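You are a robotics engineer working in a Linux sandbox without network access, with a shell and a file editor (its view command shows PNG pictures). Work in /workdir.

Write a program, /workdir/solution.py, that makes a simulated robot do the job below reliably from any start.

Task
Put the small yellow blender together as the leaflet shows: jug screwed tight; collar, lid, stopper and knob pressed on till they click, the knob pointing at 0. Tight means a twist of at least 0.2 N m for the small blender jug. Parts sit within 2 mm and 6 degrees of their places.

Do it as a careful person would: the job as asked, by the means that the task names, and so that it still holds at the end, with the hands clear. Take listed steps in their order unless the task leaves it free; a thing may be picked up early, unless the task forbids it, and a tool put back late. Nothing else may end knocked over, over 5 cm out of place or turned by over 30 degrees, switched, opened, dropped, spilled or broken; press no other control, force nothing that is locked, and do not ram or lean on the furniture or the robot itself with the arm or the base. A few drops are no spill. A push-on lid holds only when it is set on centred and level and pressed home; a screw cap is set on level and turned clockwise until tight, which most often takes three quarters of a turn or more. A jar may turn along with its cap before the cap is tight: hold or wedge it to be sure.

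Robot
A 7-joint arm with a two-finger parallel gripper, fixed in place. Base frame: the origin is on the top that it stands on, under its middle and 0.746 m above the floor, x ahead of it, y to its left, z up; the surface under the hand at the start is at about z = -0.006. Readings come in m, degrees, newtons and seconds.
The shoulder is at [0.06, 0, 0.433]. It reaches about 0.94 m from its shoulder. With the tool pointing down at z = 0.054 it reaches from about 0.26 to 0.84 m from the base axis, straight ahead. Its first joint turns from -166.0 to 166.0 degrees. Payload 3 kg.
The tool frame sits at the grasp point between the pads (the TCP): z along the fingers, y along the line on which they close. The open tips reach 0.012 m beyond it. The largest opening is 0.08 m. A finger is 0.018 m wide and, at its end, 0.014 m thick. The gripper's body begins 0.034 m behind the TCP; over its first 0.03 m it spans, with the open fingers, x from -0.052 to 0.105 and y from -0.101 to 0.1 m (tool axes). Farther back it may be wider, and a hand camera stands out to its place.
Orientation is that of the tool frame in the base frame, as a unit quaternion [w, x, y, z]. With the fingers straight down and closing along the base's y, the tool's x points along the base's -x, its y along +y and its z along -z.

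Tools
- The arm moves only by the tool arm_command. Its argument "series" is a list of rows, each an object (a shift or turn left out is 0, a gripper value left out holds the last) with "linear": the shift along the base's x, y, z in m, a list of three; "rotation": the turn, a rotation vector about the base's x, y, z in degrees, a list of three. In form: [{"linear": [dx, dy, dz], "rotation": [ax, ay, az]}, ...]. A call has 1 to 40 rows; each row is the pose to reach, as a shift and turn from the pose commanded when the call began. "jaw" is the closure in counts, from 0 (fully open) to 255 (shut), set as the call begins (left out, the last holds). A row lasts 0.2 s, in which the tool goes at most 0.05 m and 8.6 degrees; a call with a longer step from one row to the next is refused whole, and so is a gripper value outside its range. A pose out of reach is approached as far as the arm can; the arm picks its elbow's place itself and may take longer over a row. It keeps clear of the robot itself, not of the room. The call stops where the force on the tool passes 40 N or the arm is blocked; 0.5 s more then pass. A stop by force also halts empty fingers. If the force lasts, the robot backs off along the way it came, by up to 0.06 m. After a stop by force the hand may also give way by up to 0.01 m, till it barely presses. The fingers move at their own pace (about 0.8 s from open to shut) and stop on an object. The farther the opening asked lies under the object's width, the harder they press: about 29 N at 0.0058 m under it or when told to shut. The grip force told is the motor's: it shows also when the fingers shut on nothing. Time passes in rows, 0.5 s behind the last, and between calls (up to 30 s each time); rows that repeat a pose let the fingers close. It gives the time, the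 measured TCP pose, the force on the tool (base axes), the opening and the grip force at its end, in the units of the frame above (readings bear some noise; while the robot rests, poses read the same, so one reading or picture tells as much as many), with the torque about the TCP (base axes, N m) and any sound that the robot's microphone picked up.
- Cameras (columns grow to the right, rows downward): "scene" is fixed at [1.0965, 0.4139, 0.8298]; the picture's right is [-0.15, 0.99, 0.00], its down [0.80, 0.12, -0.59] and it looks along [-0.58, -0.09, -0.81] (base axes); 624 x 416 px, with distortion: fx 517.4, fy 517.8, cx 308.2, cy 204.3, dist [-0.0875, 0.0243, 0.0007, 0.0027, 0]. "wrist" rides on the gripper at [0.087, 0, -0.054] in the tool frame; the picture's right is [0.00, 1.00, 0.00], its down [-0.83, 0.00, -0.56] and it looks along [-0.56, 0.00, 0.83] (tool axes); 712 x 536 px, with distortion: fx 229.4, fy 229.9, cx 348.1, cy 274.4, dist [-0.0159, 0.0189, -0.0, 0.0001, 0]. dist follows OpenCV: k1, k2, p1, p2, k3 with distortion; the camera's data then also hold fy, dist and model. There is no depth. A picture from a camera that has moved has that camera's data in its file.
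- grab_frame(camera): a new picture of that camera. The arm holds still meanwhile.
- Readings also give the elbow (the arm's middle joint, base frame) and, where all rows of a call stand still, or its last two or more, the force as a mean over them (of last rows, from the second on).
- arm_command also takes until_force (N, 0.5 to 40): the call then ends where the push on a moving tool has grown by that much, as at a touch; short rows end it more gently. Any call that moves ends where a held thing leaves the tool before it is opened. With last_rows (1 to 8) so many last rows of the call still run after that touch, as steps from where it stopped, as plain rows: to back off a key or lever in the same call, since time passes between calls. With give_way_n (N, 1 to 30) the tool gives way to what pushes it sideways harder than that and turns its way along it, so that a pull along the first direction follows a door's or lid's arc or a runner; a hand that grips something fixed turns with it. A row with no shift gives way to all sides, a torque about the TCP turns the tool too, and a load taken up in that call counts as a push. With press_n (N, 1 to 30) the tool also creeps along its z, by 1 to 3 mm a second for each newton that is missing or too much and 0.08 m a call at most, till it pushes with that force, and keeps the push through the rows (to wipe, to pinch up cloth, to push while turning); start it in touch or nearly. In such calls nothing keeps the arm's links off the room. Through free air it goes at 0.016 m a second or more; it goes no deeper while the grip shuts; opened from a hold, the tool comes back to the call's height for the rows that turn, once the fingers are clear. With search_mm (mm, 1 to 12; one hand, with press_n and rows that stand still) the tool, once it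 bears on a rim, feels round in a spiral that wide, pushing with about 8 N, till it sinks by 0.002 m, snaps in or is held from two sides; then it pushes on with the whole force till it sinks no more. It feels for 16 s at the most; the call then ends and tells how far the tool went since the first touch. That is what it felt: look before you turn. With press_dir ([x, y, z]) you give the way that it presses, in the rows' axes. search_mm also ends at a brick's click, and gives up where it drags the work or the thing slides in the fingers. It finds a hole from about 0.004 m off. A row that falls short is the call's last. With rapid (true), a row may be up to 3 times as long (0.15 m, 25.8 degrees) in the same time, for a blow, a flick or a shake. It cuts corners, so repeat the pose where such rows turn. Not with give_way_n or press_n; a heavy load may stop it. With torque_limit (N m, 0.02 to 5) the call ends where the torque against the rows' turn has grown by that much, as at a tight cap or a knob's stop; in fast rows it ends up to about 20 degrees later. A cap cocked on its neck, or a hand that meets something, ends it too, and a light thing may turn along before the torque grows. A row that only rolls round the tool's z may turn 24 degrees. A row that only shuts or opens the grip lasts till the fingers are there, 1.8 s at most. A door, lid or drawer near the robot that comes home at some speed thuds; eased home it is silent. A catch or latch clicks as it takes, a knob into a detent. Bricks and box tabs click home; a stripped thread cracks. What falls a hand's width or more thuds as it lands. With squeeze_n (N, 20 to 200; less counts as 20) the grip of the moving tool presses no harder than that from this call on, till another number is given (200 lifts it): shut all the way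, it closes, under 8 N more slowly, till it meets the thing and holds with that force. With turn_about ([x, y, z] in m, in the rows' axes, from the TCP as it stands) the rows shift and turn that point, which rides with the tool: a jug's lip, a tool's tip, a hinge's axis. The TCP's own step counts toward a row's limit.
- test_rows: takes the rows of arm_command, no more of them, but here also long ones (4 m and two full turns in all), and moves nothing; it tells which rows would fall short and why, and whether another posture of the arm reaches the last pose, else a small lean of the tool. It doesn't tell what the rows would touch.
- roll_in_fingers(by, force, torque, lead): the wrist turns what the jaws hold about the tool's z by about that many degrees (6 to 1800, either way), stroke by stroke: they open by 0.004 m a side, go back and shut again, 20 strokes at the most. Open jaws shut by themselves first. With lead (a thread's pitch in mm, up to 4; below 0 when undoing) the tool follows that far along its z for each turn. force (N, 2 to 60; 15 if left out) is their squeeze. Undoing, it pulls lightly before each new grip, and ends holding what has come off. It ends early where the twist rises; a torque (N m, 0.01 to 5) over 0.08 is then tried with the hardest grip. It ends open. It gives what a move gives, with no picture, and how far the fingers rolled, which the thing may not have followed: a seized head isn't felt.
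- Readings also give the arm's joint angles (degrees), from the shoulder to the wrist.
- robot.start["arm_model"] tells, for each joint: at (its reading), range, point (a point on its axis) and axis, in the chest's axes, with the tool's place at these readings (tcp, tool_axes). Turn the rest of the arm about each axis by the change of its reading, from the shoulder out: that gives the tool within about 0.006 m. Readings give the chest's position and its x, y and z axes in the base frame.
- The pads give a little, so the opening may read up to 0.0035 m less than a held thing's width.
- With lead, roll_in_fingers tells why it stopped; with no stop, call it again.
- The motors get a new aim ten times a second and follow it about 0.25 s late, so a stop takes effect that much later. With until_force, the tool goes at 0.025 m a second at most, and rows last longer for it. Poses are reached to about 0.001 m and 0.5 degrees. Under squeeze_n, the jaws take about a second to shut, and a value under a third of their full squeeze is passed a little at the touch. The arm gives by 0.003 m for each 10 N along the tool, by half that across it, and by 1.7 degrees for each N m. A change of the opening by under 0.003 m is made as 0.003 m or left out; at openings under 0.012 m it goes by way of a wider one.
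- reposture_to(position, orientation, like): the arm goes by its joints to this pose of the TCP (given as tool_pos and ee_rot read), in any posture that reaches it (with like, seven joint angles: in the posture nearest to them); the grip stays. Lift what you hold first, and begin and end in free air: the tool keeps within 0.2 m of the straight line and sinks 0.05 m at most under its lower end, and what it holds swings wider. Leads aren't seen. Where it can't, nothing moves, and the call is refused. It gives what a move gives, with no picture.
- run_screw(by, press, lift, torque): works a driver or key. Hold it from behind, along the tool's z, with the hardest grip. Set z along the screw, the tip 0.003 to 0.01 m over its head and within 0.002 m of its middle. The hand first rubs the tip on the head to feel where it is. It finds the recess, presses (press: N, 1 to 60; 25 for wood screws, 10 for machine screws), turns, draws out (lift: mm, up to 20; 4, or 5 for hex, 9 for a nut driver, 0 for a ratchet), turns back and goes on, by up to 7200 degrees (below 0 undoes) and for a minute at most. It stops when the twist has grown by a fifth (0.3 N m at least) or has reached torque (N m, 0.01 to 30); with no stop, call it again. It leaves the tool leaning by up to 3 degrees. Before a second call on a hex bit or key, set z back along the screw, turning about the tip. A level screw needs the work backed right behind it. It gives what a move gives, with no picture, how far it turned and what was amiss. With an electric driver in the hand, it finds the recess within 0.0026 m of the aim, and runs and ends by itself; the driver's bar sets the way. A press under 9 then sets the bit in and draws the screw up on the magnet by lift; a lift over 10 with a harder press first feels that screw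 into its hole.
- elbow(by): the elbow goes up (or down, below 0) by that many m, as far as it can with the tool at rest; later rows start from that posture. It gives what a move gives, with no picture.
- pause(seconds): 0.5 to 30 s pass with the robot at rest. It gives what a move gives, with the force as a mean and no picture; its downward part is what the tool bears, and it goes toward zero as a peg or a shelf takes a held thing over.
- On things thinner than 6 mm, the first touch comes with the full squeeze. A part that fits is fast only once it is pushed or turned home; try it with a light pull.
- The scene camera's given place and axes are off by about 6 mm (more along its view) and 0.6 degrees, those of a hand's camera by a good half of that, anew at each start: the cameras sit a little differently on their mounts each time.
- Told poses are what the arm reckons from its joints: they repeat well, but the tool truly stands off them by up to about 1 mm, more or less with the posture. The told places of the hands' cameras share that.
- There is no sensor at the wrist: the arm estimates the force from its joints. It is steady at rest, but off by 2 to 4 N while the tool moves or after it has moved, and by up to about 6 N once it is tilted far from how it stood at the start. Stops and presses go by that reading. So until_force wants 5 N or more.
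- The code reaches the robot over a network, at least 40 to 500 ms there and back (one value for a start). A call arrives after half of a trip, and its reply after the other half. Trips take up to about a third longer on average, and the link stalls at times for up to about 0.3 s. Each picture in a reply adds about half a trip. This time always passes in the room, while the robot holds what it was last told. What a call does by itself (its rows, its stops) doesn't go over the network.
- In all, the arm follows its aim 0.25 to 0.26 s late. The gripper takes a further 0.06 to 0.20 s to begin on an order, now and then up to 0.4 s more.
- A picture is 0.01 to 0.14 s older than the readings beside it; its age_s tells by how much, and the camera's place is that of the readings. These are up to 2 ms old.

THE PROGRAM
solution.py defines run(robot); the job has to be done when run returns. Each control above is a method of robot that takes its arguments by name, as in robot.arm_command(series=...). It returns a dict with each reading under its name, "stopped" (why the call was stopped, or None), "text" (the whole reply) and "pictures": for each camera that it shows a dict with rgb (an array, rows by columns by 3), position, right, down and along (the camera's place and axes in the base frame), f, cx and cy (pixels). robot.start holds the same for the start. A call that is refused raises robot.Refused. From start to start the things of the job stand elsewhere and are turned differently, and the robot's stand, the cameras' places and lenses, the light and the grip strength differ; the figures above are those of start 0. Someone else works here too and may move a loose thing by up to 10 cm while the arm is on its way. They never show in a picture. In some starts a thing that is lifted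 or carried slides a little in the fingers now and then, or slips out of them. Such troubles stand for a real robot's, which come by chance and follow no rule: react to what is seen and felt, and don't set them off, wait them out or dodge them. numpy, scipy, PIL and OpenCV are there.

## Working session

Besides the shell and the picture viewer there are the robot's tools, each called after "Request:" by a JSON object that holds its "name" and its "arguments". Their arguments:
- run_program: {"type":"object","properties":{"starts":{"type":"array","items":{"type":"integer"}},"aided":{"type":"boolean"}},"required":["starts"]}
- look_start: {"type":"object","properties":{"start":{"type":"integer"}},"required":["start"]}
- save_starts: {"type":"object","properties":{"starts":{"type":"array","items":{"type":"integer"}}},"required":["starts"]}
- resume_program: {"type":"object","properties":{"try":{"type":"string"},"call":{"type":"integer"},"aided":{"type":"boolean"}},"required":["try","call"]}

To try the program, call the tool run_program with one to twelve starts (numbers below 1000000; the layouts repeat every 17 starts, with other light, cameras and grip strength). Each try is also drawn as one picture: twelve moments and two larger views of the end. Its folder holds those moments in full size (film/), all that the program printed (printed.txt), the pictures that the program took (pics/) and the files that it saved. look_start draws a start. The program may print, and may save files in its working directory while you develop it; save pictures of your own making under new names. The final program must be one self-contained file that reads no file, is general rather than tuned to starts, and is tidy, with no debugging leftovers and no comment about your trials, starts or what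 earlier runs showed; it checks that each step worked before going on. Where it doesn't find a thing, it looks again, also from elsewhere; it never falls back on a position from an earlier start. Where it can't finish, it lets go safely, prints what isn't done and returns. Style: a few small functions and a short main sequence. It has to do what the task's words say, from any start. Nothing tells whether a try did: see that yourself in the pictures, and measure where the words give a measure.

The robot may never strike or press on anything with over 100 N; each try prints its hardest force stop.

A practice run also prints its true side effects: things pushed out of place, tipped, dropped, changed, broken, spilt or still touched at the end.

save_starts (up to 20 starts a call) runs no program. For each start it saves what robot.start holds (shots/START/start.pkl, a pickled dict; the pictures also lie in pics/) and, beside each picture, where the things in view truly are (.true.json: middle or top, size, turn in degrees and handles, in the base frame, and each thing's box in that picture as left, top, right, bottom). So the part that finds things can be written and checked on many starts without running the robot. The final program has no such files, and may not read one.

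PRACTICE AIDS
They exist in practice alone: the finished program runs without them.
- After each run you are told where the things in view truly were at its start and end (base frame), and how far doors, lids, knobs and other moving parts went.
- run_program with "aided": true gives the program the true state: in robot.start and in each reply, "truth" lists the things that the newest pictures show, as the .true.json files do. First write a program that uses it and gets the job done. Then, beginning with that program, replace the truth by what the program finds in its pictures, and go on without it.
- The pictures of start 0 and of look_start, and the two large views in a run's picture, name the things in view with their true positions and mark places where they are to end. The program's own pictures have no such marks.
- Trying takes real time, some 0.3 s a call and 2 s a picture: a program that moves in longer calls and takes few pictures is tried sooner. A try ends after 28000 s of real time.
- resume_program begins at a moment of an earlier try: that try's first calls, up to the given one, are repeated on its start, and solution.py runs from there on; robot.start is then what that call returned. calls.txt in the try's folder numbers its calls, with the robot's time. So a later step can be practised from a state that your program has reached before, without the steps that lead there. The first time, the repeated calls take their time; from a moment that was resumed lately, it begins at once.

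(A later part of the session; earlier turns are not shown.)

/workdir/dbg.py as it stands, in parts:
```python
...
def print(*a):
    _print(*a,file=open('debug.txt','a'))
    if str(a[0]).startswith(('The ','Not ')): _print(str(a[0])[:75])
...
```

```bash
cd /workdir && cat src/g_steps.py
```

```text
# ---------------------------------------------------------------- grips

FINGERTIP = 0.0123
FINGER_SIDE = 0.009


def grip_on(part, yaw, lean, side):
    """The tool's pose in the part's frame, with the fingers' lowest corner at the part's holding height."""
    corner = 0.0043 * np.cos(np.radians(lean)) + FINGER_SIDE * abs(np.sin(np.radians(lean)))
    flare = turn(x=2.7 * side * (part is JUG))
    return turn(z=yaw) @ shift(0, side * part.wall, part.hold + corner) @ hand(0, lean) @ flare @ shift(z=-0.008)


def grips_on(part, leans=None):
    grips = [grip_on(part, yaw, lean, side) for yaw in part.yaws for lean in leans or part.leans
             for side in ((1, -1) if part.wall else (0,))]
    return [grip for grip in grips if part is not JUG or grip[0, 3] > -0.025]


def strain(bench, tool, points, obstacles, lift, liked_yaw):
    """How awkward it is to bring the hand down to this pose; infinite if it cannot be done."""
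    if not (in_reach(tool) and in_reach(raised(tool, lift))):
        return np.inf
    room = obstacles.clearance(with_wrist(tool, points))
    if room < 0.002:
        return np.inf
    failed = sum(apart(tool, other) < 0.02 and angle_between(tool, other) < 40 for other in bench.barred)
    upright = tool @ hand(0)
    return (max(0.012 - room, 0) / 0.002 + tilt(upright) / 8 + abs(wrap(heading(upright) - liked_yaw)) / 90
            + 3 * failed)


def plan(bench, part):
    """The grip, and the part's pose on the base, that suit both taking it and setting it on."""
    obstacles, points = bench.obstacles(but=part), hand_points(part.width + part.slack)
    seats = [part.seat @ turn(z=yaw + part.winding) for yaw in np.arange(0, 360, part.period)]
    yaw, choice, least = heading(bench.board), None, np.inf
    for grip in grips_on(part) if tilt(bench.loose[part]) < 30 else []:
        taking = strain(bench, bench.loose[part] @ grip, points, obstacles, part.approach, yaw)
        for seat in seats if taking < least else []:
            setting = strain(bench, bench.base @ seat @ grip, PALM, obstacles, part.entry + 0.02,
                             yaw + 170 * (part is JUG))
            if part in (ROTOR, GASKET, LID, STOPPER):
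                setting += angle_between(bench.loose[part], bench.base @ seat) / 60
            if taking + setting < least:
                choice, least = (grip, seat), taking + setting
    return choice


# ---------------------------------------------------------------- steps

LEAD = 0.004   # of the jug's thread
STIFF = 0.5    # N m as read
TIGHT = 0.7    # N m as read, which leaves room for the reading's error


def too_far(lid):
    """By how much the lid lies beyond where the hand takes it with ease."""
    return np.hypot(*(lid[:3, 3] - SHOULDER)[:2]) - 0.77


def hook_in(lid):
    """The tool's pose with its far finger in the lid's hole, leaning no more than the reach demands."""
    tip = shift(*lid[:3, 3]) @ turn(z=bearing(lid)) @ shift(-0.008, 0, 0.019)
    hooks = [tip @ turn(y=-lean) @ hand(90) @ shift(0, 0.04, -FINGERTIP) for lean in range(11)]
    return next((hook for hook in hooks if in_reach(hook)), hooks[-1])


def draw_lid_nearer(bench):
    """Hooks one finger into the lid's hole and slides it toward the robot."""
    arm, lid = bench.arm, bench.loose[LID]
    way = max(too_far(lid), 0.03)
    lids = [shift(*length * inward(lid)) @ lid for length in [*np.linspace(0, way + 0.005, 8), way]]
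    hooks = [hook_in(pose) for pose in lids]
    if stretch(hooks[0]) > WRIST_REACH[1] + 0.015:
        raise GiveUp("the lid lies out of reach")
    arm.jaws(0.08)
    bench.fly(raised(hooks[0], 0.035))
    if bench.look().support(LID.shape[:1], lid) < 0.1:
        raise Retry("it has been moved")
    if arm.feel(hooks[0], 0.002) or arm.travel(hooks[1:-1], 0.004, until_force=12):
        raise Retry("the finger met something")
    arm.move(hooks[-1], raised(hooks[-1], 0.035), step=0.01)
    bench.loose[LID] = lids[-1]


def along_axis(pose):
    """The pose of a tipped part, rolled so that its x axis points down."""
    return shift(*pose[:3, 3]) @ turn(z=direction(pose[:3, 2])) @ turn(y=tilt(pose))


def across(part, pose, floor, flip, lean):
    """Poses of the tool that close across a tipped part: on the jug's taper, or else at the part's waist."""
    if part is JUG:
        grip = turn(y=90 - lean) @ turn(z=flip) @ shift(z=lean / 2000 - 0.011)
        return [along_axis(pose) @ shift(z=0.031) @ turn(z=roll) @ grip for roll in (0, -18, 18, -35, 35)]
    x, y, z = apply(pose, [0, 0, part.waist])
    yaws = [direction(pose[:3, 2])] if tilt(pose) < 170 else direction(pose[:3, 0]) + np.arange(45, 360, 90)
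    return [shift(x, y, max(z, floor + 0.0135)) @ hand(yaw + flip, lean) @ shift(z=-0.004) for yaw in yaws]


def handholds(part, pose, floor):
    """Ways to take the part and turn it toward upright: the tool's pose before and after, and the grip."""
    if tilt(pose) < 30:
        tools = [drawn_in(pose @ grip) for grip in grips_on(part, Part.leans)
                 if stretch(pose @ grip) < WRIST_REACH[1] + part.width / 3]
        return [(tool, tool, inverse(pose) @ tool) for tool in tools]
    if part is JUG:
        top_of_mouth = shift(-JUG.wall, 0, JUG.hold + 0.01)
        hanging = along_axis(pose) @ top_of_mouth @ turn(y=-25) @ inverse(top_of_mouth)
        return [(hanging @ grip, grip, grip) for grip in (grip_on(JUG, 90, 0, 1), grip_on(JUG, -90, 0, -1))]
    start, end = 23 - min(tilt(pose), 68), 23
    pairs = [pair for flip, leans in ((0, (start, end)), (180, (end, start)))
             for pair in zip(*[across(part, pose, floor, flip, lean) for lean in leans])]
    return [(taking, turned, inverse(pose) @ taking) for taking, turned in pairs]


def ease(bench, obstacles, tool, points):
    """How well the arm takes a pose that may lean far."""
    wrist_room = min(obstacles.clearance(apply(tool, [[0, 0, -0.2]])), 0.2)
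    outward, sideways, _ = tool[:3, 2] @ turn(z=bearing(tool))[:3, :3]
    return (40 * wrist_room - 12 * np.hypot(max(outward, 0), sideways) - 10 * max(stretch(tool), 0.55)
            - strain(bench, tool, points, obstacles, 0.05, bearing(tool) + 45))


def ways_aside(bench, part, takings, width, places):
    """Possible ways with their ease: the tool's poses to take the part and put it down, the grip and the opening."""
    obstacles, points, ways = bench.obstacles(but=part), hand_points(width), []
    for taking, turned, grip in takings:
        load = apply(inverse(grip), part.bulk[0])
        laden = np.vstack([load, points])
        centred = shift(*-apply(turned, load).mean(0)[:2], -apply(turned, laden)[:, 2].min()) @ turned
        if np.isfinite(first := ease(bench, obstacles, taking, points)):
            settings = [place @ turn(z=spin) @ centred for place in places for spin in range(0, 360, 30)]
            ways += [(first + ease(bench, obstacles, tool, laden), (taking, tool, grip, width)) for tool in settings]
    return [way for way in ways if np.isfinite(way[0])]


def ways_to_lay_anew(bench, part, width):
    """Ways to lay a tipped part down again so that the hand, at this opening, can then turn it toward upright."""
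    pose, floor, obstacles, ways = bench.loose[part], bench.board[2, 3], bench.obstacles(but=part), []
    leans, opening = ((3, 15), 0.08) if part is JUG else ((0, -15, 15, -30, 23), width)
    takings = [(tool, tool, inverse(pose) @ tool)
               for flip in (0, 180) for lean in leans for tool in across(part, pose, floor, flip, lean)]
    places = [place for place in map(bench.under, slid(takings[0][0], 0.05, 0.05)[::2]) if place[2, 3] == floor]
    for score, (taking, setting, grip, _) in ways_aside(bench, part, takings, opening, places + bench.cleared):
        then = max(ease(bench, obstacles, tool, hand_points(width))
                   for tool, _, _ in handholds(part, setting @ inverse(grip), floor))
        ways.append((score + 2 * then, (taking, setting, grip, opening)))
    return [way for way in ways if np.isfinite(way[0])]


def set_aside(bench, part):
    """Puts right a part that lies tipped, or where no grip that suits its seat can get at it."""
    arm, pose = bench.arm, bench.loose[part]
    tipped, places = tilt(pose) > 30, bench.cleared or [bench.under(pose)]
    width = 0.036 if part is JUG else min(2 * part.radius + 0.016, 0.08) if tipped else part.width + part.slack
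    ways = ways_aside(bench, part, handholds(part, pose, bench.board[2, 3]), width, places)
    if tipped and not ways:
        ways = ways_to_lay_anew(bench, part, width)
    if not ways:
        raise GiveUp(f"the {part.name} cannot be reached")
    taking, setting, grip, width = best(ways)[1]
    arm.jaws(width)
    bench.fly(taking @ shift(z=-0.05))
    reach_down(bench, taking)
    take_hold(arm, part)
    with carrying(bench, part, grip):
        bench.fly(raised(setting, 0.03), part, grip)
        arm.feel(raised(setting, -0.006 * (part is JUG)), 0.003)
    bench.loose[part] = setting @ inverse(grip)
    arm.jaws(width)
    arm.move(raised(arm.aim, 0.05), step=0.01)


def look_at_seat(bench, part, side=0):
    if part is KNOB:
        bench.fly(bench.base @ shift(side / 6000, -0.11, 0.12) @ hand(90, 15))
        view = bench.look()
    else:
        top = raised(bench.base @ part.seat, part.height)
        view = bench.look_down_on(top, max(part.radius, 0.03), heading(bench.board) + side, 0.13)
    bench.track_base(view)
    return view


def check_seated(bench, part):
    """Looks, if need be from several sides, whether the part is in its seat, and returns its pose there."""
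    for side in (0, 180, -90):
        view = look_at_seat(bench, part, side)
        score, pose = spot(view, part, [bench.base @ part.seat])
        if score > 0.3 and apart(pose, bench.base @ part.seat) < 0.012:
            if part in (JUG, LID, STOPPER):
                bench.centre_on(pose)
            return pose
    bench.lost(part, bench.base)
    raise Retry("it is not in its seat")


def find_on_base(bench, part):
    """Looks for a part that is not on the board: it may have slipped onto its seat, or into it."""
    view, seat = look_at_seat(bench, part), bench.base @ part.seat
    score, pose = best(spot(view, part, [raised(seat, lift)]) for lift in np.linspace(0, part.entry, 4))
    if score < SEEN:
        raise GiveUp(f"the {part.name} is not to be seen")
    if apart(pose, seat) < 0.008 and apart(at_height(pose, seat[2, 3]), seat) < 0.003:
        bench.fitted[part] = part.seat
        bench.loose.pop(part, None)
        raise Retry("it has slipped into its seat")
    bench.loose[part] = pose
    return view


def choose_grip(bench, part):
    """Finds the part and a way to take it. One that lies tipped or out of reach is first put right."""
    yaw = heading(bench.board)
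    if part in bench.loose and (choice := plan(bench, part)):
        yaw = heading(bench.loose[part] @ choice[0] @ hand(0))
    for _ in range(8):
        view = bench.locate(part, yaw) or find_on_base(bench, part)
        if choice := plan(bench, part):
            return view, *choice
        if part is LID and too_far(bench.loose[LID]) > 0:
            draw_lid_nearer(bench)
        else:
            set_aside(bench, part)
    raise GiveUp(f"the {part.name} cannot be taken as it lies")


def pick_up(bench, part):
    arm = bench.arm
    from_above, grip, seat = choose_grip(bench, part)
    arm.jaws(part.width + part.slack)
    bench.fly(raised(bench.loose[part] @ grip, part.approach))
    close = bench.look()
    pose = refine([from_above, close], part.shape, bench.loose[part], STANDING)
    if close.support(part.shape[:1], pose) < 0.2:
        raise Retry("it has been moved")
    bench.loose[part] = pose
    arm.move(raised(pose @ grip, part.approach - 0.01))
    reach_down(bench, pose @ grip)
    take_hold(arm, part)
    grip = inverse(pose) @ arm.pose
    if not holds(arm, part):
        arm.jaws(part.width + part.slack)
        del bench.loose[part]
        raise Retry("the fingers did not get it")
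    if not part.rest and apart(pose, bench.under(pose)) < 0.005:
        bench.cleared.append(bench.under(pose))
    return grip, seat


def reach_down(bench, tool):
    arm = bench.arm
    if arm.feel(raised(tool, 0.003)) or arm.feel(tool, 0.001):
        if apart(arm.pose, tool) > 0.002:
            bench.barred.append(tool)
            raise Retry("the hand met something")
        arm.move(raised(arm.aim, 0.0005))


def take_hold(arm, part):
    """Shuts the jaws; on the soft lid only as far as it takes."""
    for width in (0.033, 0.0295) if part is LID else [0]:
        arm.jaws(width)
        if arm.reading["grip_force"] > 3.5:
            return


def holds(arm, part):
    return arm.gripping and part.width - (0.016 if part is LID else 0.008) < arm.opening < part.width + 0.004


def grip_as_seen(bench, part, grip):
    """The grip as the hand camera shows it, for a part may have slid or turned between the fingers."""
    view, arm = bench.look(), bench.arm
    if not holds(arm, part):
        raise Retry("it slipped out of the fingers")
    return inverse(pose_in_hand(view, part, arm.pose, grip, arm.held_width)) @ arm.pose


def lower(arm, part, tool, search):
    """Lowers the held part until it rests, and tells how far short of its seat that is."""
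    landing = raised(tool, part.proud)
    touched = (arm.feel(raised(tool, part.entry + 0.004), 0.005, 8) or arm.feel(raised(landing, 0.003), 0.0012, 5)
               or arm.feel(raised(landing, -0.005), 0.0006, 5))
    if search and arm.pose[2, 3] > landing[2, 3] + 0.002:
        arm.press(8, search_mm=3)
    return arm.pose[2, 3] - landing[2, 3] if touched else np.inf


def set_on(bench, part, grip, seat):
    """Carries the part over its seat and sets it in. Feeling round on the jug would lever the collar off."""
    arm, goal = bench.arm, bench.base @ seat
    for attempt, allowed in enumerate((1.2, 1.6, 2, 2) if part is LID else (2, 2, 2)):
        bench.fly(raised(goal @ grip, part.entry + 0.025), part, grip)
        search = part is KNOB or attempt > 0 and part in (COLLAR, ROTOR)
        if lower(arm, part, goal @ grip_as_seen(bench, part, grip), search) < allowed * MM:
            return
        if part in (LID, STOPPER):
            goal = goal @ turn(z=10)
    raise Retry("it did not go into its seat")


def let_go(arm, part):
    arm.jaws(max(arm.opening, part.width) + (0.006 if part in (ROTOR, GASKET) else 0.014))
    arm.move(raised(arm.aim, part.approach), step=0.01)


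def put_back(bench, part, grip):
    arm, tool = bench.arm, bench.loose[part] @ grip
    try:
        bench.fly(raised(tool, 0.03), part, grip)
    finally:
        if arm.gripping:
            arm.feel(at_height(arm.aim, tool[2, 3] - 0.003), 0.003)
            let_go(arm, part)


@contextmanager
def carrying(bench, part, grip):
    """Lifts the part. If the steps within fail, it is put back, or is looked for where the hand lost it."""
    arm = bench.arm
    try:
        arm.move(raised(arm.aim, 0.02), step=0.007)
        yield
    except Retry:
        if arm.gripping:
            put_back(bench, part, grip)
        else:
            bench.lost(part, arm.pose @ inverse(grip))
        raise


def bring(bench, part):
    grip, seat = pick_up(bench, part)
    with carrying(bench, part, grip):
        set_on(bench, part, grip, seat)
    bench.fitted[part], bench.wound = seat, 0.0
    del bench.loose[part]
    let_go(bench.arm, part)


def press_on_top(bench, part):
    """Presses on the part with the fingertips until it clicks."""
    arm = bench.arm
    top = apply(bench.base @ part.seat, [0, 0, part.height + FINGERTIP])
    tool = shift(*top) @ hand(heading(arm.aim @ hand(0)))
    arm.jaws(part.push)
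    bench.fly(raised(tool, 0.02))
    arm.feel(shift(*-0.007 * plumb(tool)) @ tool)
    free_force = arm.force
    arm.feel(shift(*0.004 * plumb(tool)) @ tool, 0.0008, 5)
    arm.press_till_click(free_force)
    arm.move(raised(arm.aim, 0.025), step=0.01)


def grip_at(bench, part, tool):
    """Takes hold of a part in its seat, and returns the force as read before the fingers shut."""
    arm = bench.arm
    arm.jaws(part.width + part.slack)
    bench.fly(raised(tool, part.approach))
    arm.feel(tool)
    free_force = arm.force
    take_hold(arm, part)
    return free_force


def lift_and_press(bench, part, yaw):
    """Lifts the part a little, so that an open catch at or under it is freed, and presses it home anew."""
    arm = bench.arm
    tool = bench.base @ part.seat @ shift(z=0.001) @ grip_on(part, yaw, 0, 0)
    grip_at(bench, part, tool)
    arm.travel([raised(tool, 0.006), raised(tool, 0.004)], 0.001)
    arm.clicked = False
    arm.press_till_click(arm.force)
    let_go(arm, part)


def press_home(bench, part):
    """Presses until the part's catch and all those under it, which may pop open meanwhile, have been heard to take."""
    arm, due = bench.arm, sum(other.push is not None for other in bench.fitted)
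    if not arm.clicked:
        press_on_top(bench, part)
    for yaw in (0, 60, -30, 30, 90, -60, 0, 45):
        if arm.catches < due:
            check_seated(bench, part)
            lift_and_press(bench, part, yaw)
    if arm.catches < due:
        raise GiveUp(f"a catch at or under the {part.name} does not click")


def settle_gasket(bench):
    """A gasket that has caught in the collar is pushed down, with a finger on either side of the spindle."""
    arm = bench.arm
    for yaw in (0, 90, 45, 135) * 2:
        score, pose = spot(look_at_seat(bench, GASKET, yaw), GASKET, [bench.base @ GASKET.seat])
        if score > 0.58 and apart(pose, bench.base @ GASKET.seat) < 0.0025:
            return
        tool = bench.base @ GASKET.seat @ shift(z=0.006 + FINGERTIP) @ hand(yaw)
        arm.jaws(0.017)
        bench.fly(raised(tool, 0.03))
        arm.feel(tool, 0.001, 14)
        arm.move(raised(tool, 0.03))


def jug_on_base(bench):
    """Looks down on the jug in the collar and returns its pose."""
    seat = bench.base @ bench.fitted[JUG]
    side = heading(bench.board) + 150
    view = bench.look_down_on(raised(seat, JUG.height), JUG.radius, side + wrap(heading(seat) + 90 - side, 180))
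    bench.track_base(view)
    score, jug = spot(view, JUG, [raised(bench.base @ JUG.seat, lift) for lift in (0, 0.003, 0.006)])
    if score < SEEN:
        bench.lost(JUG, seat)
        raise Retry("it does not stand in the collar")
    jug = shift(*refine([view], JUG.shape, jug, UPRIGHT)[:3, 3]) @ turn(z=heading(jug))
    bench.centre_on(jug)
    bench.fitted[JUG] = inverse(bench.base) @ jug
    return jug


def spread_in_jug(bench, jug):
    """Spreads the fingers in the jug's mouth, with the wrist wound up, and bears down to keep the collar on."""
    arm = bench.arm
    tool = shift(*apply(jug, [0, 0, JUG.height])) @ hand(bearing(jug) + ROLL_RANGE[1] - 3)
    arm.jaws(0.036)
    bench.fly(raised(tool, 0.03))
    if arm.feel(tool):
        raise Retry("the fingers met its rim")
    arm.jaws(0.058, rows=5)
    arm.move(shift(*7 * GIVE * plumb(tool)) @ tool, step=0.001)


def turn_jug(bench):
    """One clockwise stroke, in small steps near the thread's end. Tells whether the twist has leapt up there.

    While the jug runs stiffly the hand bears down more and more, so that the motor base does not turn along.
    """
    arm, end, twists = bench.arm, max(JUG.winding + 12, bench.wound + 16), [0.0]
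    while bench.wound < end and (roll := wrist_roll(arm.pose)) > ROLL_RANGE[0] + 8:
        angle = np.clip(JUG.winding - 20 - bench.wound, 2, roll - ROLL_RANGE[0] - 5)
        tool = raised(arm.aim, -LEAD * angle / 360) @ turn(z=angle)
        if angle > 2:
            arm.travel([tool], 0.01, torque_limit=STIFF)
        else:
            arm.travel([shift(*1.5 * GIVE * plumb(tool)) @ tool if twists[-1] > STIFF else tool], 0.01)
        bench.wound += roll - wrist_roll(arm.pose)
        twists.append(arm.reading["torque"][2])
        if twists[-1] > max(TIGHT, np.median(twists[-7:]) + 0.25):
            return True
    return False


def screw_tight(bench):
    """Screws the jug down until the twist is high enough or the motor base turns along."""
    arm = bench.arm
    jug = jug_on_base(bench)
    for _ in range(6):
        base = bench.base
        spread_in_jug(bench, jug)
        tight = turn_jug(bench)
        arm.jaws(0.036)
        arm.move(raised(arm.aim, 0.03), step=0.01)
        bench.fitted[JUG] = JUG.seat @ turn(z=JUG.winding - bench.wound)
        jug = jug_on_base(bench)
        if tight or wrap(heading(base) - heading(bench.base)) > 3:
            return
    raise GiveUp("the jug does not get tight")


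def point_and_press(bench):
    """The knob is fast once it clicks, so it is first turned on its pin until it is seen to point at 0."""
    arm, obstacles = bench.arm, bench.obstacles()
    grip = min(grips_on(KNOB), key=lambda grip: strain(bench, bench.base @ KNOB.seat @ grip, PALM, obstacles,
                                                       KNOB.approach, heading(bench.base) + 90))
    for _ in range(12):
        knob = raised(check_seated(bench, KNOB), 0.001)
        off = wrap(heading(knob) - heading(bench.base))
        if arm.clicked:
            break
        before, after = (knob @ turn(z=sign * np.clip(off / 2, -12, 12) - off) @ grip for sign in (1, -1))
        free_force = grip_at(bench, KNOB, before)
        arm.move(after)
        if abs(off) < 3:
            arm.press_till_click(free_force)
        let_go(arm, KNOB)
    if not arm.clicked or abs(off) > 6:
        raise GiveUp("the knob has not clicked on with its pointer at 0")


def fit(bench, part):
    arm = bench.arm
    arm.clicked = False
    for _ in range(7):
        try:
            if part is KNOB:
                look_at_seat(bench, part)
            if part not in bench.fitted:
                bring(bench, part)
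            if part is GASKET:
                settle_gasket(bench)
            elif part is JUG:
                screw_tight(bench)
            elif part is KNOB:
                point_and_press(bench)
            elif part.push is not None:
                press_home(bench, part)
            check_seated(bench, part)
            return
        except Retry as trouble:
            print(f"The {part.name}: {trouble}")
            arm.travel([raised(arm.aim, 0.04)], 0.02)
    raise GiveUp(f"the {part.name} would not go on")


def withdraw(bench):
    """Sets down what the hand may still hold and takes the hand clear."""
    arm = bench.arm
    with suppress(Retry):
        if arm.gripping:
            arm.feel(at_height(arm.aim, bench.board[2, 3]))
            arm.jaws(arm.opening + 0.014)
    with suppress(Retry):
        arm.move(at_height(arm.aim, max(arm.aim[2, 3], 0.34)))
        arm.jaws(0.08)


def run(robot):
    bench, left = Bench(robot), list(PARTS)
    try:
        bench.find_base()
        bench.survey(PARTS)
        for part in PARTS:
            fit(bench, part)
            left.remove(part)
    except Exception as trouble:
        print(f"Not done: {', '.join(part.name for part in left)} ({trouble})")
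    withdraw(bench)
```

```bash
cd /workdir && python - <<'E'
import ast,re,builtins
src=open('solution.py').read()
t=ast.parse(src)
names=set()
for n in ast.walk(t):
    if isinstance(n,(ast.FunctionDef,ast.ClassDef)): names.add(n.name)
for n in t.body:
    if isinstance(n,ast.Assign):
        for x in ast.walk(n.targets[0]):
            if isinstance(x,ast.Name): names.add(x.id)
    if isinstance(n,(ast.Import,ast.ImportFrom)):
        for a in n.names: names.add(a.asname or a.name)
for nm in sorted(names):
    if len(re.findall(r'\b'+re.escape(nm)+r'\b',src))<2: print('unused',nm)
# undefined globals
import symtable
st=symtable.symtable(src,'s','exec')
glob={s.get_name() for s in st.get_symbols() if s.is_assigned() or s.is_imported() or s.is_namespace()}
def walk(tb):
    for s in tb.get_symbols():
        if s.is_global() and s.is_referenced() and s.get_name() not in glob and not hasattr(builtins,s.get_name()): print('undefined',s.get_name(),tb.get_name())
    for c in tb.get_children(): walk(c)
walk(st)
E
cp solution.py final_v3.py
```

```text
unused run
```

Request:
{"name": "run_program", "arguments": {"starts": [161,162,163,164,165,166,167,168,169,170,171,172]}}

```text
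start 161: the program ran to its end; ended at 607 s after 276 calls; force stops 0; side effects: none; picture: runs/086_start161/film.png
truly, at the start (base frame, m): yellow motor base middle [0.433, 0.366, 0.049], turned 49.0 degrees; steel rotor middle [0.329, 0.125, 0.027], turned 49.0 degrees; rubber gasket middle [0.272, 0.242, 0.016], turned 49.0 degrees; screw collar middle [0.395, 0.2, 0.023], turned 61.0 degrees; small blender jug middle [0.525, 0.512, 0.065], turned 69.0 degrees; small jug lid middle [0.637, 0.612, 0.021], turned 49.0 degrees; white stopper middle [0.67, 0.491, 0.019], turned 49.0 degrees; speed knob middle [0.604, 0.415, 0.016], turned 99.0 degrees; blue drying board middle [0.449, 0.352, 0.007], turned 49.0 degrees
truly, at the end (base frame, m): yellow motor base middle [0.432, 0.365, 0.049], turned 47.0 degrees; steel rotor middle [0.411, 0.384, 0.1], turned 48.0 degrees; rubber gasket middle [0.411, 0.384, 0.093], turned 43.0 degrees; screw collar middle [0.41, 0.385, 0.095], turned 45.0 degrees; small blender jug middle [0.396, 0.37, 0.153], turned 45.0 degrees; small jug lid middle [0.41, 0.385, 0.216], turned 65.0 degrees; white stopper middle [0.41, 0.385, 0.231], turned 58.0 degrees; speed knob middle [0.476, 0.324, 0.057], turned 48.0 degrees; blue drying board middle [0.449, 0.352, 0.007], turned 49.0 degrees
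The stopper: it has been moved

start 162: the program ran to its end; ended at 505 s after 247 calls; force stops 0; side effects: none; picture: runs/086_start162/film.png
truly, at the start (base frame, m): yellow motor base middle [0.417, 0.386, 0.05], turned 53.0 degrees; steel rotor middle [0.329, 0.138, 0.028], turned 53.0 degrees; rubber gasket middle [0.264, 0.251, 0.017], turned 53.0 degrees; screw collar middle [0.39, 0.218, 0.024], turned 65.0 degrees; small blender jug middle [0.499, 0.538, 0.066], turned 73.0 degrees; small jug lid middle [0.604, 0.646, 0.022], turned 53.0 degrees; white stopper middle [0.645, 0.526, 0.02], turned 53.0 degrees; speed knob middle [0.584, 0.447, 0.017], turned 103.0 degrees; blue drying board middle [0.433, 0.373, 0.008], turned 53.0 degrees
truly, at the end (base frame, m): yellow motor base middle [0.416, 0.384, 0.05], turned 51.0 degrees; steel rotor middle [0.393, 0.403, 0.101], turned 42.0 degrees; rubber gasket middle [0.394, 0.402, 0.094], turned 55.0 degrees; screw collar middle [0.393, 0.403, 0.096], turned 49.0 degrees; small blender jug middle [0.381, 0.386, 0.154], turned 53.0 degrees; small jug lid middle [0.393, 0.403, 0.217], turned 58.0 degrees; white stopper middle [0.393, 0.403, 0.232], turned 45.0 degrees; speed knob middle [0.463, 0.346, 0.058], turned 53.0 degrees; blue drying board middle [0.433, 0.373, 0.008], turned 53.0 degrees; small blender leaflet middle [0.215, 0.583, 0.131], turned 57.0 degrees

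start 163: the program ran to its end; ended at 543 s after 263 calls; force stops 0; side effects: none; picture: runs/086_start163/film.png
truly, at the start (base frame, m): yellow motor base middle [0.497, 0.294, 0.051], turned 39.0 degrees; steel rotor middle [0.353, 0.074, 0.029], turned 39.0 degrees; rubber gasket middle [0.317, 0.199, 0.018], turned 39.0 degrees; screw collar middle [0.431, 0.137, 0.025], turned 51.0 degrees; small blender jug middle [0.613, 0.422, 0.067], turned 59.0 degrees; small jug lid middle [0.741, 0.502, 0.023], turned 39.0 degrees; white stopper middle [0.752, 0.376, 0.021], turned 39.0 degrees; speed knob middle [0.674, 0.313, 0.018], turned 89.0 degrees; blue drying board middle [0.511, 0.278, 0.009], turned 39.0 degrees; small blender leaflet middle [0.314, 0.535, 0.132], turned 46.0 degrees
truly, at the end (base frame, m): yellow motor base middle [0.497, 0.294, 0.051], turned 39.0 degrees; steel rotor middle [0.479, 0.317, 0.102], turned 30.0 degrees; rubber gasket middle [0.479, 0.317, 0.096], turned 35.0 degrees; screw collar middle [0.479, 0.316, 0.097], turned 36.0 degrees; small blender jug middle [0.463, 0.304, 0.155], turned 38.0 degrees; small jug lid middle [0.479, 0.316, 0.218], turned 33.0 degrees; white stopper middle [0.479, 0.316, 0.234], turned 31.0 degrees; speed knob middle [0.534, 0.247, 0.059], turned 39.0 degrees; blue drying board middle [0.511, 0.278, 0.009], turned 39.0 degrees

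start 164: the program ran to its end; ended at 603 s after 282 calls; force stops 0; side effects: none; picture: runs/086_start164/film.png
truly, at the start (base frame, m): yellow motor base middle [0.532, 0.242, 0.046], turned 29.0 degrees; steel rotor middle [0.354, 0.048, 0.024], turned 29.0 degrees; rubber gasket middle [0.339, 0.177, 0.013], turned 29.0 degrees; screw collar middle [0.441, 0.097, 0.02], turned 41.0 degrees; small blender jug middle [0.668, 0.349, 0.062], turned 49.0 degrees; small jug lid middle [0.807, 0.406, 0.018], turned 29.0 degrees; white stopper middle [0.797, 0.281, 0.016], turned 29.0 degrees; speed knob middle [0.71, 0.232, 0.013], turned 79.0 degrees; small blender leaflet middle [0.382, 0.466, 0.127], turned 32.0 degrees; blue drying board middle [0.543, 0.223, 0.004], turned 29.0 degrees
truly, at the end (base frame, m): yellow motor base middle [0.532, 0.242, 0.046], turned 29.0 degrees; steel rotor middle [0.517, 0.268, 0.097], turned 26.0 degrees; rubber gasket middle [0.518, 0.267, 0.09], turned 26.0 degrees; screw collar middle [0.517, 0.267, 0.092], turned 27.0 degrees; small blender jug middle [0.499, 0.258, 0.15], turned 27.0 degrees; small jug lid middle [0.517, 0.267, 0.213], turned 54.0 degrees; white stopper middle [0.517, 0.267, 0.228], turned 27.0 degrees; speed knob middle [0.561, 0.189, 0.054], turned 29.0 degrees; blue drying board middle [0.543, 0.223, 0.004], turned 29.0 degrees; small blender leaflet middle [0.382, 0.466, 0.127], turned 32.0 degrees
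The lid: stopped in row 15: the held thing left the tool; the commanded pose is now the measured one

start 165: the program ran to its end; ended at 464 s after 177 calls; force stops 0; side effects: none; picture: runs/086_start165/film.png
truly, at the start (base frame, m): yellow motor base middle [0.42, 0.381, 0.049], turned 50.0 degrees; steel rotor middle [0.321, 0.137, 0.026], turned 50.0 degrees; rubber gasket middle [0.261, 0.253, 0.016], turned 50.0 degrees; screw collar middle [0.385, 0.214, 0.022], turned 62.0 degrees; small blender jug middle [0.509, 0.529, 0.065], turned 70.0 degrees; small jug lid middle [0.619, 0.632, 0.02], turned 50.0 degrees; white stopper middle [0.654, 0.51, 0.019], turned 50.0 degrees; speed knob middle [0.59, 0.434, 0.016], turned 100.0 degrees; blue drying board middle [0.436, 0.367, 0.007], turned 50.0 degrees; small blender leaflet middle [0.214, 0.594, 0.13], turned 54.0 degrees
truly, at the end (base frame, m): yellow motor base middle [0.419, 0.381, 0.049], turned 50.0 degrees; steel rotor middle [0.397, 0.399, 0.099], turned 54.0 degrees; screw collar middle [0.398, 0.399, 0.094], turned 48.0 degrees; small blender jug middle [0.385, 0.383, 0.152], turned 51.0 degrees; small jug lid middle [0.602, 0.713, 0.02], turned 44.0 degrees; white stopper middle [0.654, 0.511, 0.019], turned 50.0 degrees; speed knob middle [0.59, 0.434, 0.016], turned 100.0 degrees; small blender leaflet middle [0.214, 0.594, 0.13], turned 54.0 degrees; blue drying board middle [0.436, 0.367, 0.007], turned 50.0 degrees
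Not done: lid, stopper, knob (the lid lies out of reach)

start 166: the program ran to its end; ended at 622 s after 273 calls; force stops 0; side effects: none; picture: runs/086_start166/film.png
truly, at the start (base frame, m): yellow motor base middle [0.362, 0.429, 0.045], turned 59.0 degrees; steel rotor middle [0.303, 0.173, 0.023], turned 59.0 degrees; rubber gasket middle [0.226, 0.278, 0.012], turned 59.0 degrees; screw collar middle [0.355, 0.259, 0.019], turned 71.0 degrees; small blender jug middle [0.427, 0.59, 0.061], turned 79.0 degrees; small jug lid middle [0.519, 0.709, 0.017], turned 59.0 degrees; white stopper middle [0.573, 0.595, 0.015], turned 59.0 degrees; speed knob middle [0.522, 0.509, 0.012], turned 109.0 degrees; small blender leaflet middle [0.087, 0.581, 0.126], turned 59.0 degrees
truly, at the end (base frame, m): yellow motor base middle [0.362, 0.428, 0.045], turned 58.0 degrees; steel rotor middle [0.337, 0.444, 0.096], turned 55.0 degrees; rubber gasket middle [0.338, 0.443, 0.089], turned 57.0 degrees; screw collar middle [0.337, 0.443, 0.091], turned 56.0 degrees; small blender jug middle [0.326, 0.426, 0.149], turned 57.0 degrees; small jug lid middle [0.337, 0.443, 0.212], turned 58.0 degrees; white stopper middle [0.337, 0.443, 0.227], turned 56.0 degrees; speed knob middle [0.413, 0.396, 0.053], turned 57.0 degrees; blue drying board middle [0.38, 0.419, 0.003], turned 59.0 degrees

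start 167: the program ran to its end; ended at 540 s after 264 calls; force stops 0; side effects: none; picture: runs/086_start167/film.png
truly, at the start (base frame, m): yellow motor base middle [0.535, 0.23, 0.046], turned 33.0 degrees; steel rotor middle [0.369, 0.026, 0.024], turned 33.0 degrees; rubber gasket middle [0.346, 0.153, 0.013], turned 33.0 degrees; screw collar middle [0.453, 0.08, 0.02], turned 45.0 degrees; small blender jug middle [0.663, 0.346, 0.062], turned 53.0 degrees; small jug lid middle [0.798, 0.412, 0.018], turned 33.0 degrees; white stopper middle [0.796, 0.286, 0.016], turned 33.0 degrees; speed knob middle [0.713, 0.231, 0.013], turned 83.0 degrees; small blender leaflet middle [0.371, 0.479, 0.127], turned 34.0 degrees
truly, at the end (base frame, m): yellow motor base middle [0.533, 0.229, 0.046], turned 31.0 degrees; steel rotor middle [0.518, 0.254, 0.097], turned 29.0 degrees; rubber gasket middle [0.518, 0.254, 0.09], turned 25.0 degrees; screw collar middle [0.518, 0.254, 0.092], turned 29.0 degrees; small blender jug middle [0.5, 0.243, 0.15], turned 31.0 degrees; small jug lid middle [0.518, 0.254, 0.213], turned 51.0 degrees; white stopper middle [0.518, 0.254, 0.228], turned 31.0 degrees; speed knob middle [0.565, 0.178, 0.054], turned 33.0 degrees; blue drying board middle [0.546, 0.212, 0.004], turned 33.0 degrees

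start 168: the program ran to its end; ended at 605 s after 297 calls; force stops 0; side effects: none; picture: runs/086_start168/film.png
truly, at the start (base frame, m): yellow motor base middle [0.48, 0.294, 0.051], turned 41.0 degrees; steel rotor middle [0.344, 0.069, 0.028], turned 41.0 degrees; rubber gasket middle [0.304, 0.193, 0.018], turned 41.0 degrees; screw collar middle [0.42, 0.135, 0.024], turned 53.0 degrees; small blender jug middle [0.591, 0.427, 0.067], turned 61.0 degrees; small jug lid middle [0.716, 0.511, 0.022], turned 41.0 degrees; white stopper middle [0.732, 0.386, 0.021], turned 41.0 degrees; speed knob middle [0.656, 0.32, 0.018], turned 91.0 degrees; small blender leaflet middle [0.249, 0.485, 0.132], turned 39.0 degrees; blue drying board middle [0.494, 0.279, 0.009], turned 41.0 degrees
truly, at the end (base frame, m): yellow motor base middle [0.479, 0.295, 0.051], turned 40.0 degrees; steel rotor middle [0.461, 0.317, 0.101], turned 33.0 degrees; rubber gasket middle [0.461, 0.317, 0.095], turned 41.0 degrees; screw collar middle [0.461, 0.317, 0.096], turned 38.0 degrees; small blender jug middle [0.445, 0.304, 0.155], turned 40.0 degrees; small jug lid middle [0.461, 0.317, 0.217], turned 42.0 degrees; white stopper middle [0.461, 0.317, 0.233], turned 46.0 degrees; speed knob middle [0.518, 0.249, 0.058], turned 41.0 degrees; blue drying board middle [0.494, 0.279, 0.009], turned 41.0 degrees
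The collar: stopped in row 5: the held thing left the tool; the commanded pose is now the measured one
The stopper: stopped in row 22: the held thing left the tool; the commanded pose is now the measured one

start 169: the program ran to its end; ended at 544 s after 254 calls; force stops 0; side effects: none; picture: runs/086_start169/film.png
truly, at the start (base frame, m): yellow motor base middle [0.488, 0.316, 0.05], turned 41.0 degrees; steel rotor middle [0.354, 0.09, 0.028], turned 41.0 degrees; rubber gasket middle [0.312, 0.214, 0.017], turned 41.0 degrees; screw collar middle [0.429, 0.157, 0.024], turned 53.0 degrees; small blender jug middle [0.598, 0.449, 0.066], turned 61.0 degrees; small jug lid middle [0.722, 0.535, 0.022], turned 41.0 degrees; white stopper middle [0.739, 0.41, 0.02], turned 41.0 degrees; speed knob middle [0.664, 0.343, 0.017], turned 91.0 degrees; blue drying board middle [0.502, 0.301, 0.008], turned 41.0 degrees
truly, at the end (base frame, m): yellow motor base middle [0.487, 0.315, 0.05], turned 40.0 degrees; steel rotor middle [0.469, 0.337, 0.101], turned 35.0 degrees; rubber gasket middle [0.469, 0.337, 0.094], turned 48.0 degrees; screw collar middle [0.469, 0.337, 0.096], turned 38.0 degrees; small blender jug middle [0.453, 0.323, 0.154], turned 40.0 degrees; small jug lid middle [0.469, 0.337, 0.217], turned 40.0 degrees; white stopper middle [0.469, 0.337, 0.232], turned 37.0 degrees; speed knob middle [0.526, 0.269, 0.058], turned 40.0 degrees; blue drying board middle [0.502, 0.301, 0.008], turned 41.0 degrees

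start 170: the program ran to its end; ended at 625 s after 273 calls; force stops 0; side effects: none; picture: runs/086_start170/film.png
truly, at the start (base frame, m): yellow motor base middle [0.469, 0.314, 0.048], turned 44.0 degrees; steel rotor middle [0.346, 0.082, 0.025], turned 44.0 degrees; rubber gasket middle [0.298, 0.202, 0.015], turned 44.0 degrees; screw collar middle [0.418, 0.151, 0.021], turned 56.0 degrees; small blender jug middle [0.572, 0.452, 0.064], turned 64.0 degrees; small jug lid middle [0.691, 0.544, 0.019], turned 44.0 degrees; white stopper middle [0.715, 0.42, 0.018], turned 44.0 degrees; speed knob middle [0.643, 0.35, 0.015], turned 94.0 degrees; small blender leaflet middle [0.351, 0.554, 0.129], turned 47.0 degrees; blue drying board middle [0.483, 0.299, 0.006], turned 44.0 degrees
truly, at the end (base frame, m): yellow motor base middle [0.468, 0.314, 0.048], turned 44.0 degrees; steel rotor middle [0.448, 0.335, 0.098], turned 40.0 degrees; rubber gasket middle [0.449, 0.334, 0.092], turned 40.0 degrees; screw collar middle [0.448, 0.335, 0.093], turned 42.0 degrees; small blender jug middle [0.434, 0.32, 0.151], turned 45.0 degrees; small jug lid middle [0.448, 0.335, 0.214], turned 44.0 degrees; white stopper middle [0.448, 0.335, 0.23], turned 39.0 degrees; speed knob middle [0.51, 0.271, 0.055], turned 43.0 degrees; blue drying board middle [0.483, 0.299, 0.006], turned 44.0 degrees; small blender leaflet middle [0.351, 0.554, 0.129], turned 47.0 degrees
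The stopper: the fingers did not get it

start 171: the program ran to its end; ended at 510 s after 256 calls; force stops 0; side effects: none; picture: runs/086_start171/film.png
truly, at the start (base frame, m): yellow motor base middle [0.457, 0.33, 0.049], turned 46.0 degrees; steel rotor middle [0.34, 0.095, 0.026], turned 46.0 degrees; rubber gasket middle [0.289, 0.215, 0.016], turned 46.0 degrees; screw collar middle [0.41, 0.166, 0.022], turned 58.0 degrees; small blender jug middle [0.557, 0.471, 0.065], turned 66.0 degrees; small jug lid middle [0.674, 0.565, 0.02], turned 46.0 degrees; white stopper middle [0.7, 0.442, 0.019], turned 46.0 degrees; speed knob middle [0.63, 0.37, 0.016], turned 96.0 degrees
truly, at the end (base frame, m): yellow motor base middle [0.455, 0.329, 0.049], turned 43.0 degrees; steel rotor middle [0.435, 0.35, 0.1], turned 43.0 degrees; rubber gasket middle [0.435, 0.35, 0.093], turned 45.0 degrees; screw collar middle [0.435, 0.351, 0.095], turned 41.0 degrees; small blender jug middle [0.42, 0.337, 0.153], turned 42.0 degrees; small jug lid middle [0.435, 0.351, 0.216], turned 44.0 degrees; white stopper middle [0.435, 0.351, 0.231], turned 46.0 degrees; speed knob middle [0.496, 0.286, 0.056], turned 45.0 degrees; blue drying board middle [0.472, 0.316, 0.007], turned 46.0 degrees; small blender leaflet middle [0.227, 0.507, 0.13], turned 47.0 degrees

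start 172: the program ran to its end; ended at 534 s after 273 calls; force stops 0; side effects: none; picture: runs/086_start172/film.png
truly, at the start (base frame, m): yellow motor base middle [0.545, 0.206, 0.051], turned 31.0 degrees; steel rotor middle [0.373, 0.008, 0.028], turned 31.0 degrees; rubber gasket middle [0.354, 0.136, 0.018], turned 31.0 degrees; screw collar middle [0.458, 0.059, 0.024], turned 43.0 degrees; small blender jug middle [0.678, 0.317, 0.067], turned 51.0 degrees; small jug lid middle [0.815, 0.378, 0.022], turned 31.0 degrees; white stopper middle [0.809, 0.252, 0.021], turned 31.0 degrees; speed knob middle [0.723, 0.201, 0.018], turned 81.0 degrees
truly, at the end (base frame, m): yellow motor base middle [0.544, 0.206, 0.051], turned 29.0 degrees; steel rotor middle [0.53, 0.23, 0.101], turned 28.0 degrees; rubber gasket middle [0.53, 0.23, 0.095], turned 25.0 degrees; screw collar middle [0.53, 0.231, 0.096], turned 27.0 degrees; small blender jug middle [0.512, 0.221, 0.155], turned 30.0 degrees; small jug lid middle [0.53, 0.231, 0.217], turned 29.0 degrees; white stopper middle [0.53, 0.231, 0.233], turned 26.0 degrees; speed knob middle [0.573, 0.153, 0.058], turned 28.0 degrees; blue drying board middle [0.556, 0.188, 0.009], turned 31.0 degrees
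The lid: the fingers did not get it
```

```bash
cd /workdir && grep -n "WRIST_REACH\|SHOULDER\|def stretch\|def in_reach\|def drawn_in\|WRIST" solution.py | head -30; sed -n '/^def stretch/,/^class/p' solution.py | head -80; tail -25 runs/086_start165/calls.txt | cut -c1-200
```

```text
92:SHOULDER = np.array([0.06, 0.0, 0.433])
94:WRIST_REACH = (0.205, 0.713)
100:    return direction(pose[:3, 3] - SHOULDER)
109:def stretch(tool):
111:    shoulder = apply(inverse(tool @ shift(z=-0.207)), SHOULDER)
115:def in_reach(tool):
116:    return WRIST_REACH[0] < stretch(tool) < WRIST_REACH[1] and ROLL_RANGE[0] < wrist_roll(tool) < ROLL_RANGE[1]
123:def drawn_in(tool):
124:    return shift(*1.15 * max(stretch(tool) - WRIST_REACH[1], 0) * inward(tool)) @ tool
695:WRIST = np.vstack([block([x], np.linspace(-60, 130, 7), [z])
707:    return np.vstack([apply(tool, points), apply(tool @ turn(z=direction(elbow)), WRIST)])
947:    return np.hypot(*(lid[:3, 3] - SHOULDER)[:2]) - 0.77
963:    if stretch(hooks[0]) > WRIST_REACH[1] + 0.015:
994:                 if stretch(pose @ grip) < WRIST_REACH[1] + part.width / 3]
def stretch(tool):
    """The distance from the shoulder to the wrist."""
    shoulder = apply(inverse(tool @ shift(z=-0.207)), SHOULDER)
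    return np.hypot(np.hypot(*shoulder[:2]) - 0.088, shoulder[2])


def in_reach(tool):
    return WRIST_REACH[0] < stretch(tool) < WRIST_REACH[1] and ROLL_RANGE[0] < wrist_roll(tool) < ROLL_RANGE[1]


def inward(pose):
    return -turn(z=bearing(pose))[:3, 0]


def drawn_in(tool):
    return shift(*1.15 * max(stretch(tool) - WRIST_REACH[1], 0) * inward(tool)) @ tool


def plumb(pose):
    """The way to push for a force straight down, given that the arm yields outward under load."""
    return 0.28 * inward(pose) - [0, 0, 0.96]


def between(a, b, step):
    """Poses on the straight way from a to b, turning the way round that the wrist allows."""
    yaws = np.array([wrist_roll(p) + bearing(p) for p in (a, b)])
    leans = np.array([turn_between(hand(0), turn(z=-yaw) @ p) for p, yaw in zip((a, b), yaws)])
    swing = abs(yaws[1] - yaws[0]) + np.linalg.norm(leans[1] - leans[0])
    count = int(max(apart(a, b) / step, swing / 8.0)) + 1
    shares = [np.array([1 - t, t]) for t in np.arange(1, count + 1) / count]
    return [shift(*(s @ [a[:3, 3], b[:3, 3]])) @ turn(z=s @ yaws) @ turn(*(s @ leans)) @ hand(0) for s in shares]


class Arm:
153 404.7 s arm_command
154 406.1 s arm_command
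155 407.5 s arm_command
156 408.8 s arm_command
157 410.7 s arm_command
158 412.6 s arm_command
159 417.7 s arm_command
160 418.1 s grab_frame
161 422.9 s arm_command
162 423.4 s grab_frame
163 429.6 s arm_command
164 431.8 s arm_command
165 432.2 s grab_frame
166 434.5 s arm_command
167 439.1 s arm_command
168 439.6 s grab_frame
169 444.5 s arm_command
170 449.9 s arm_command
171 452.0 s arm_command
172 456.1 s arm_command
173 456.7 s grab_frame
174 459.9 s arm_command
175 460.4 s grab_frame
176 462.7 s arm_command
177 464.0 s arm_command
```

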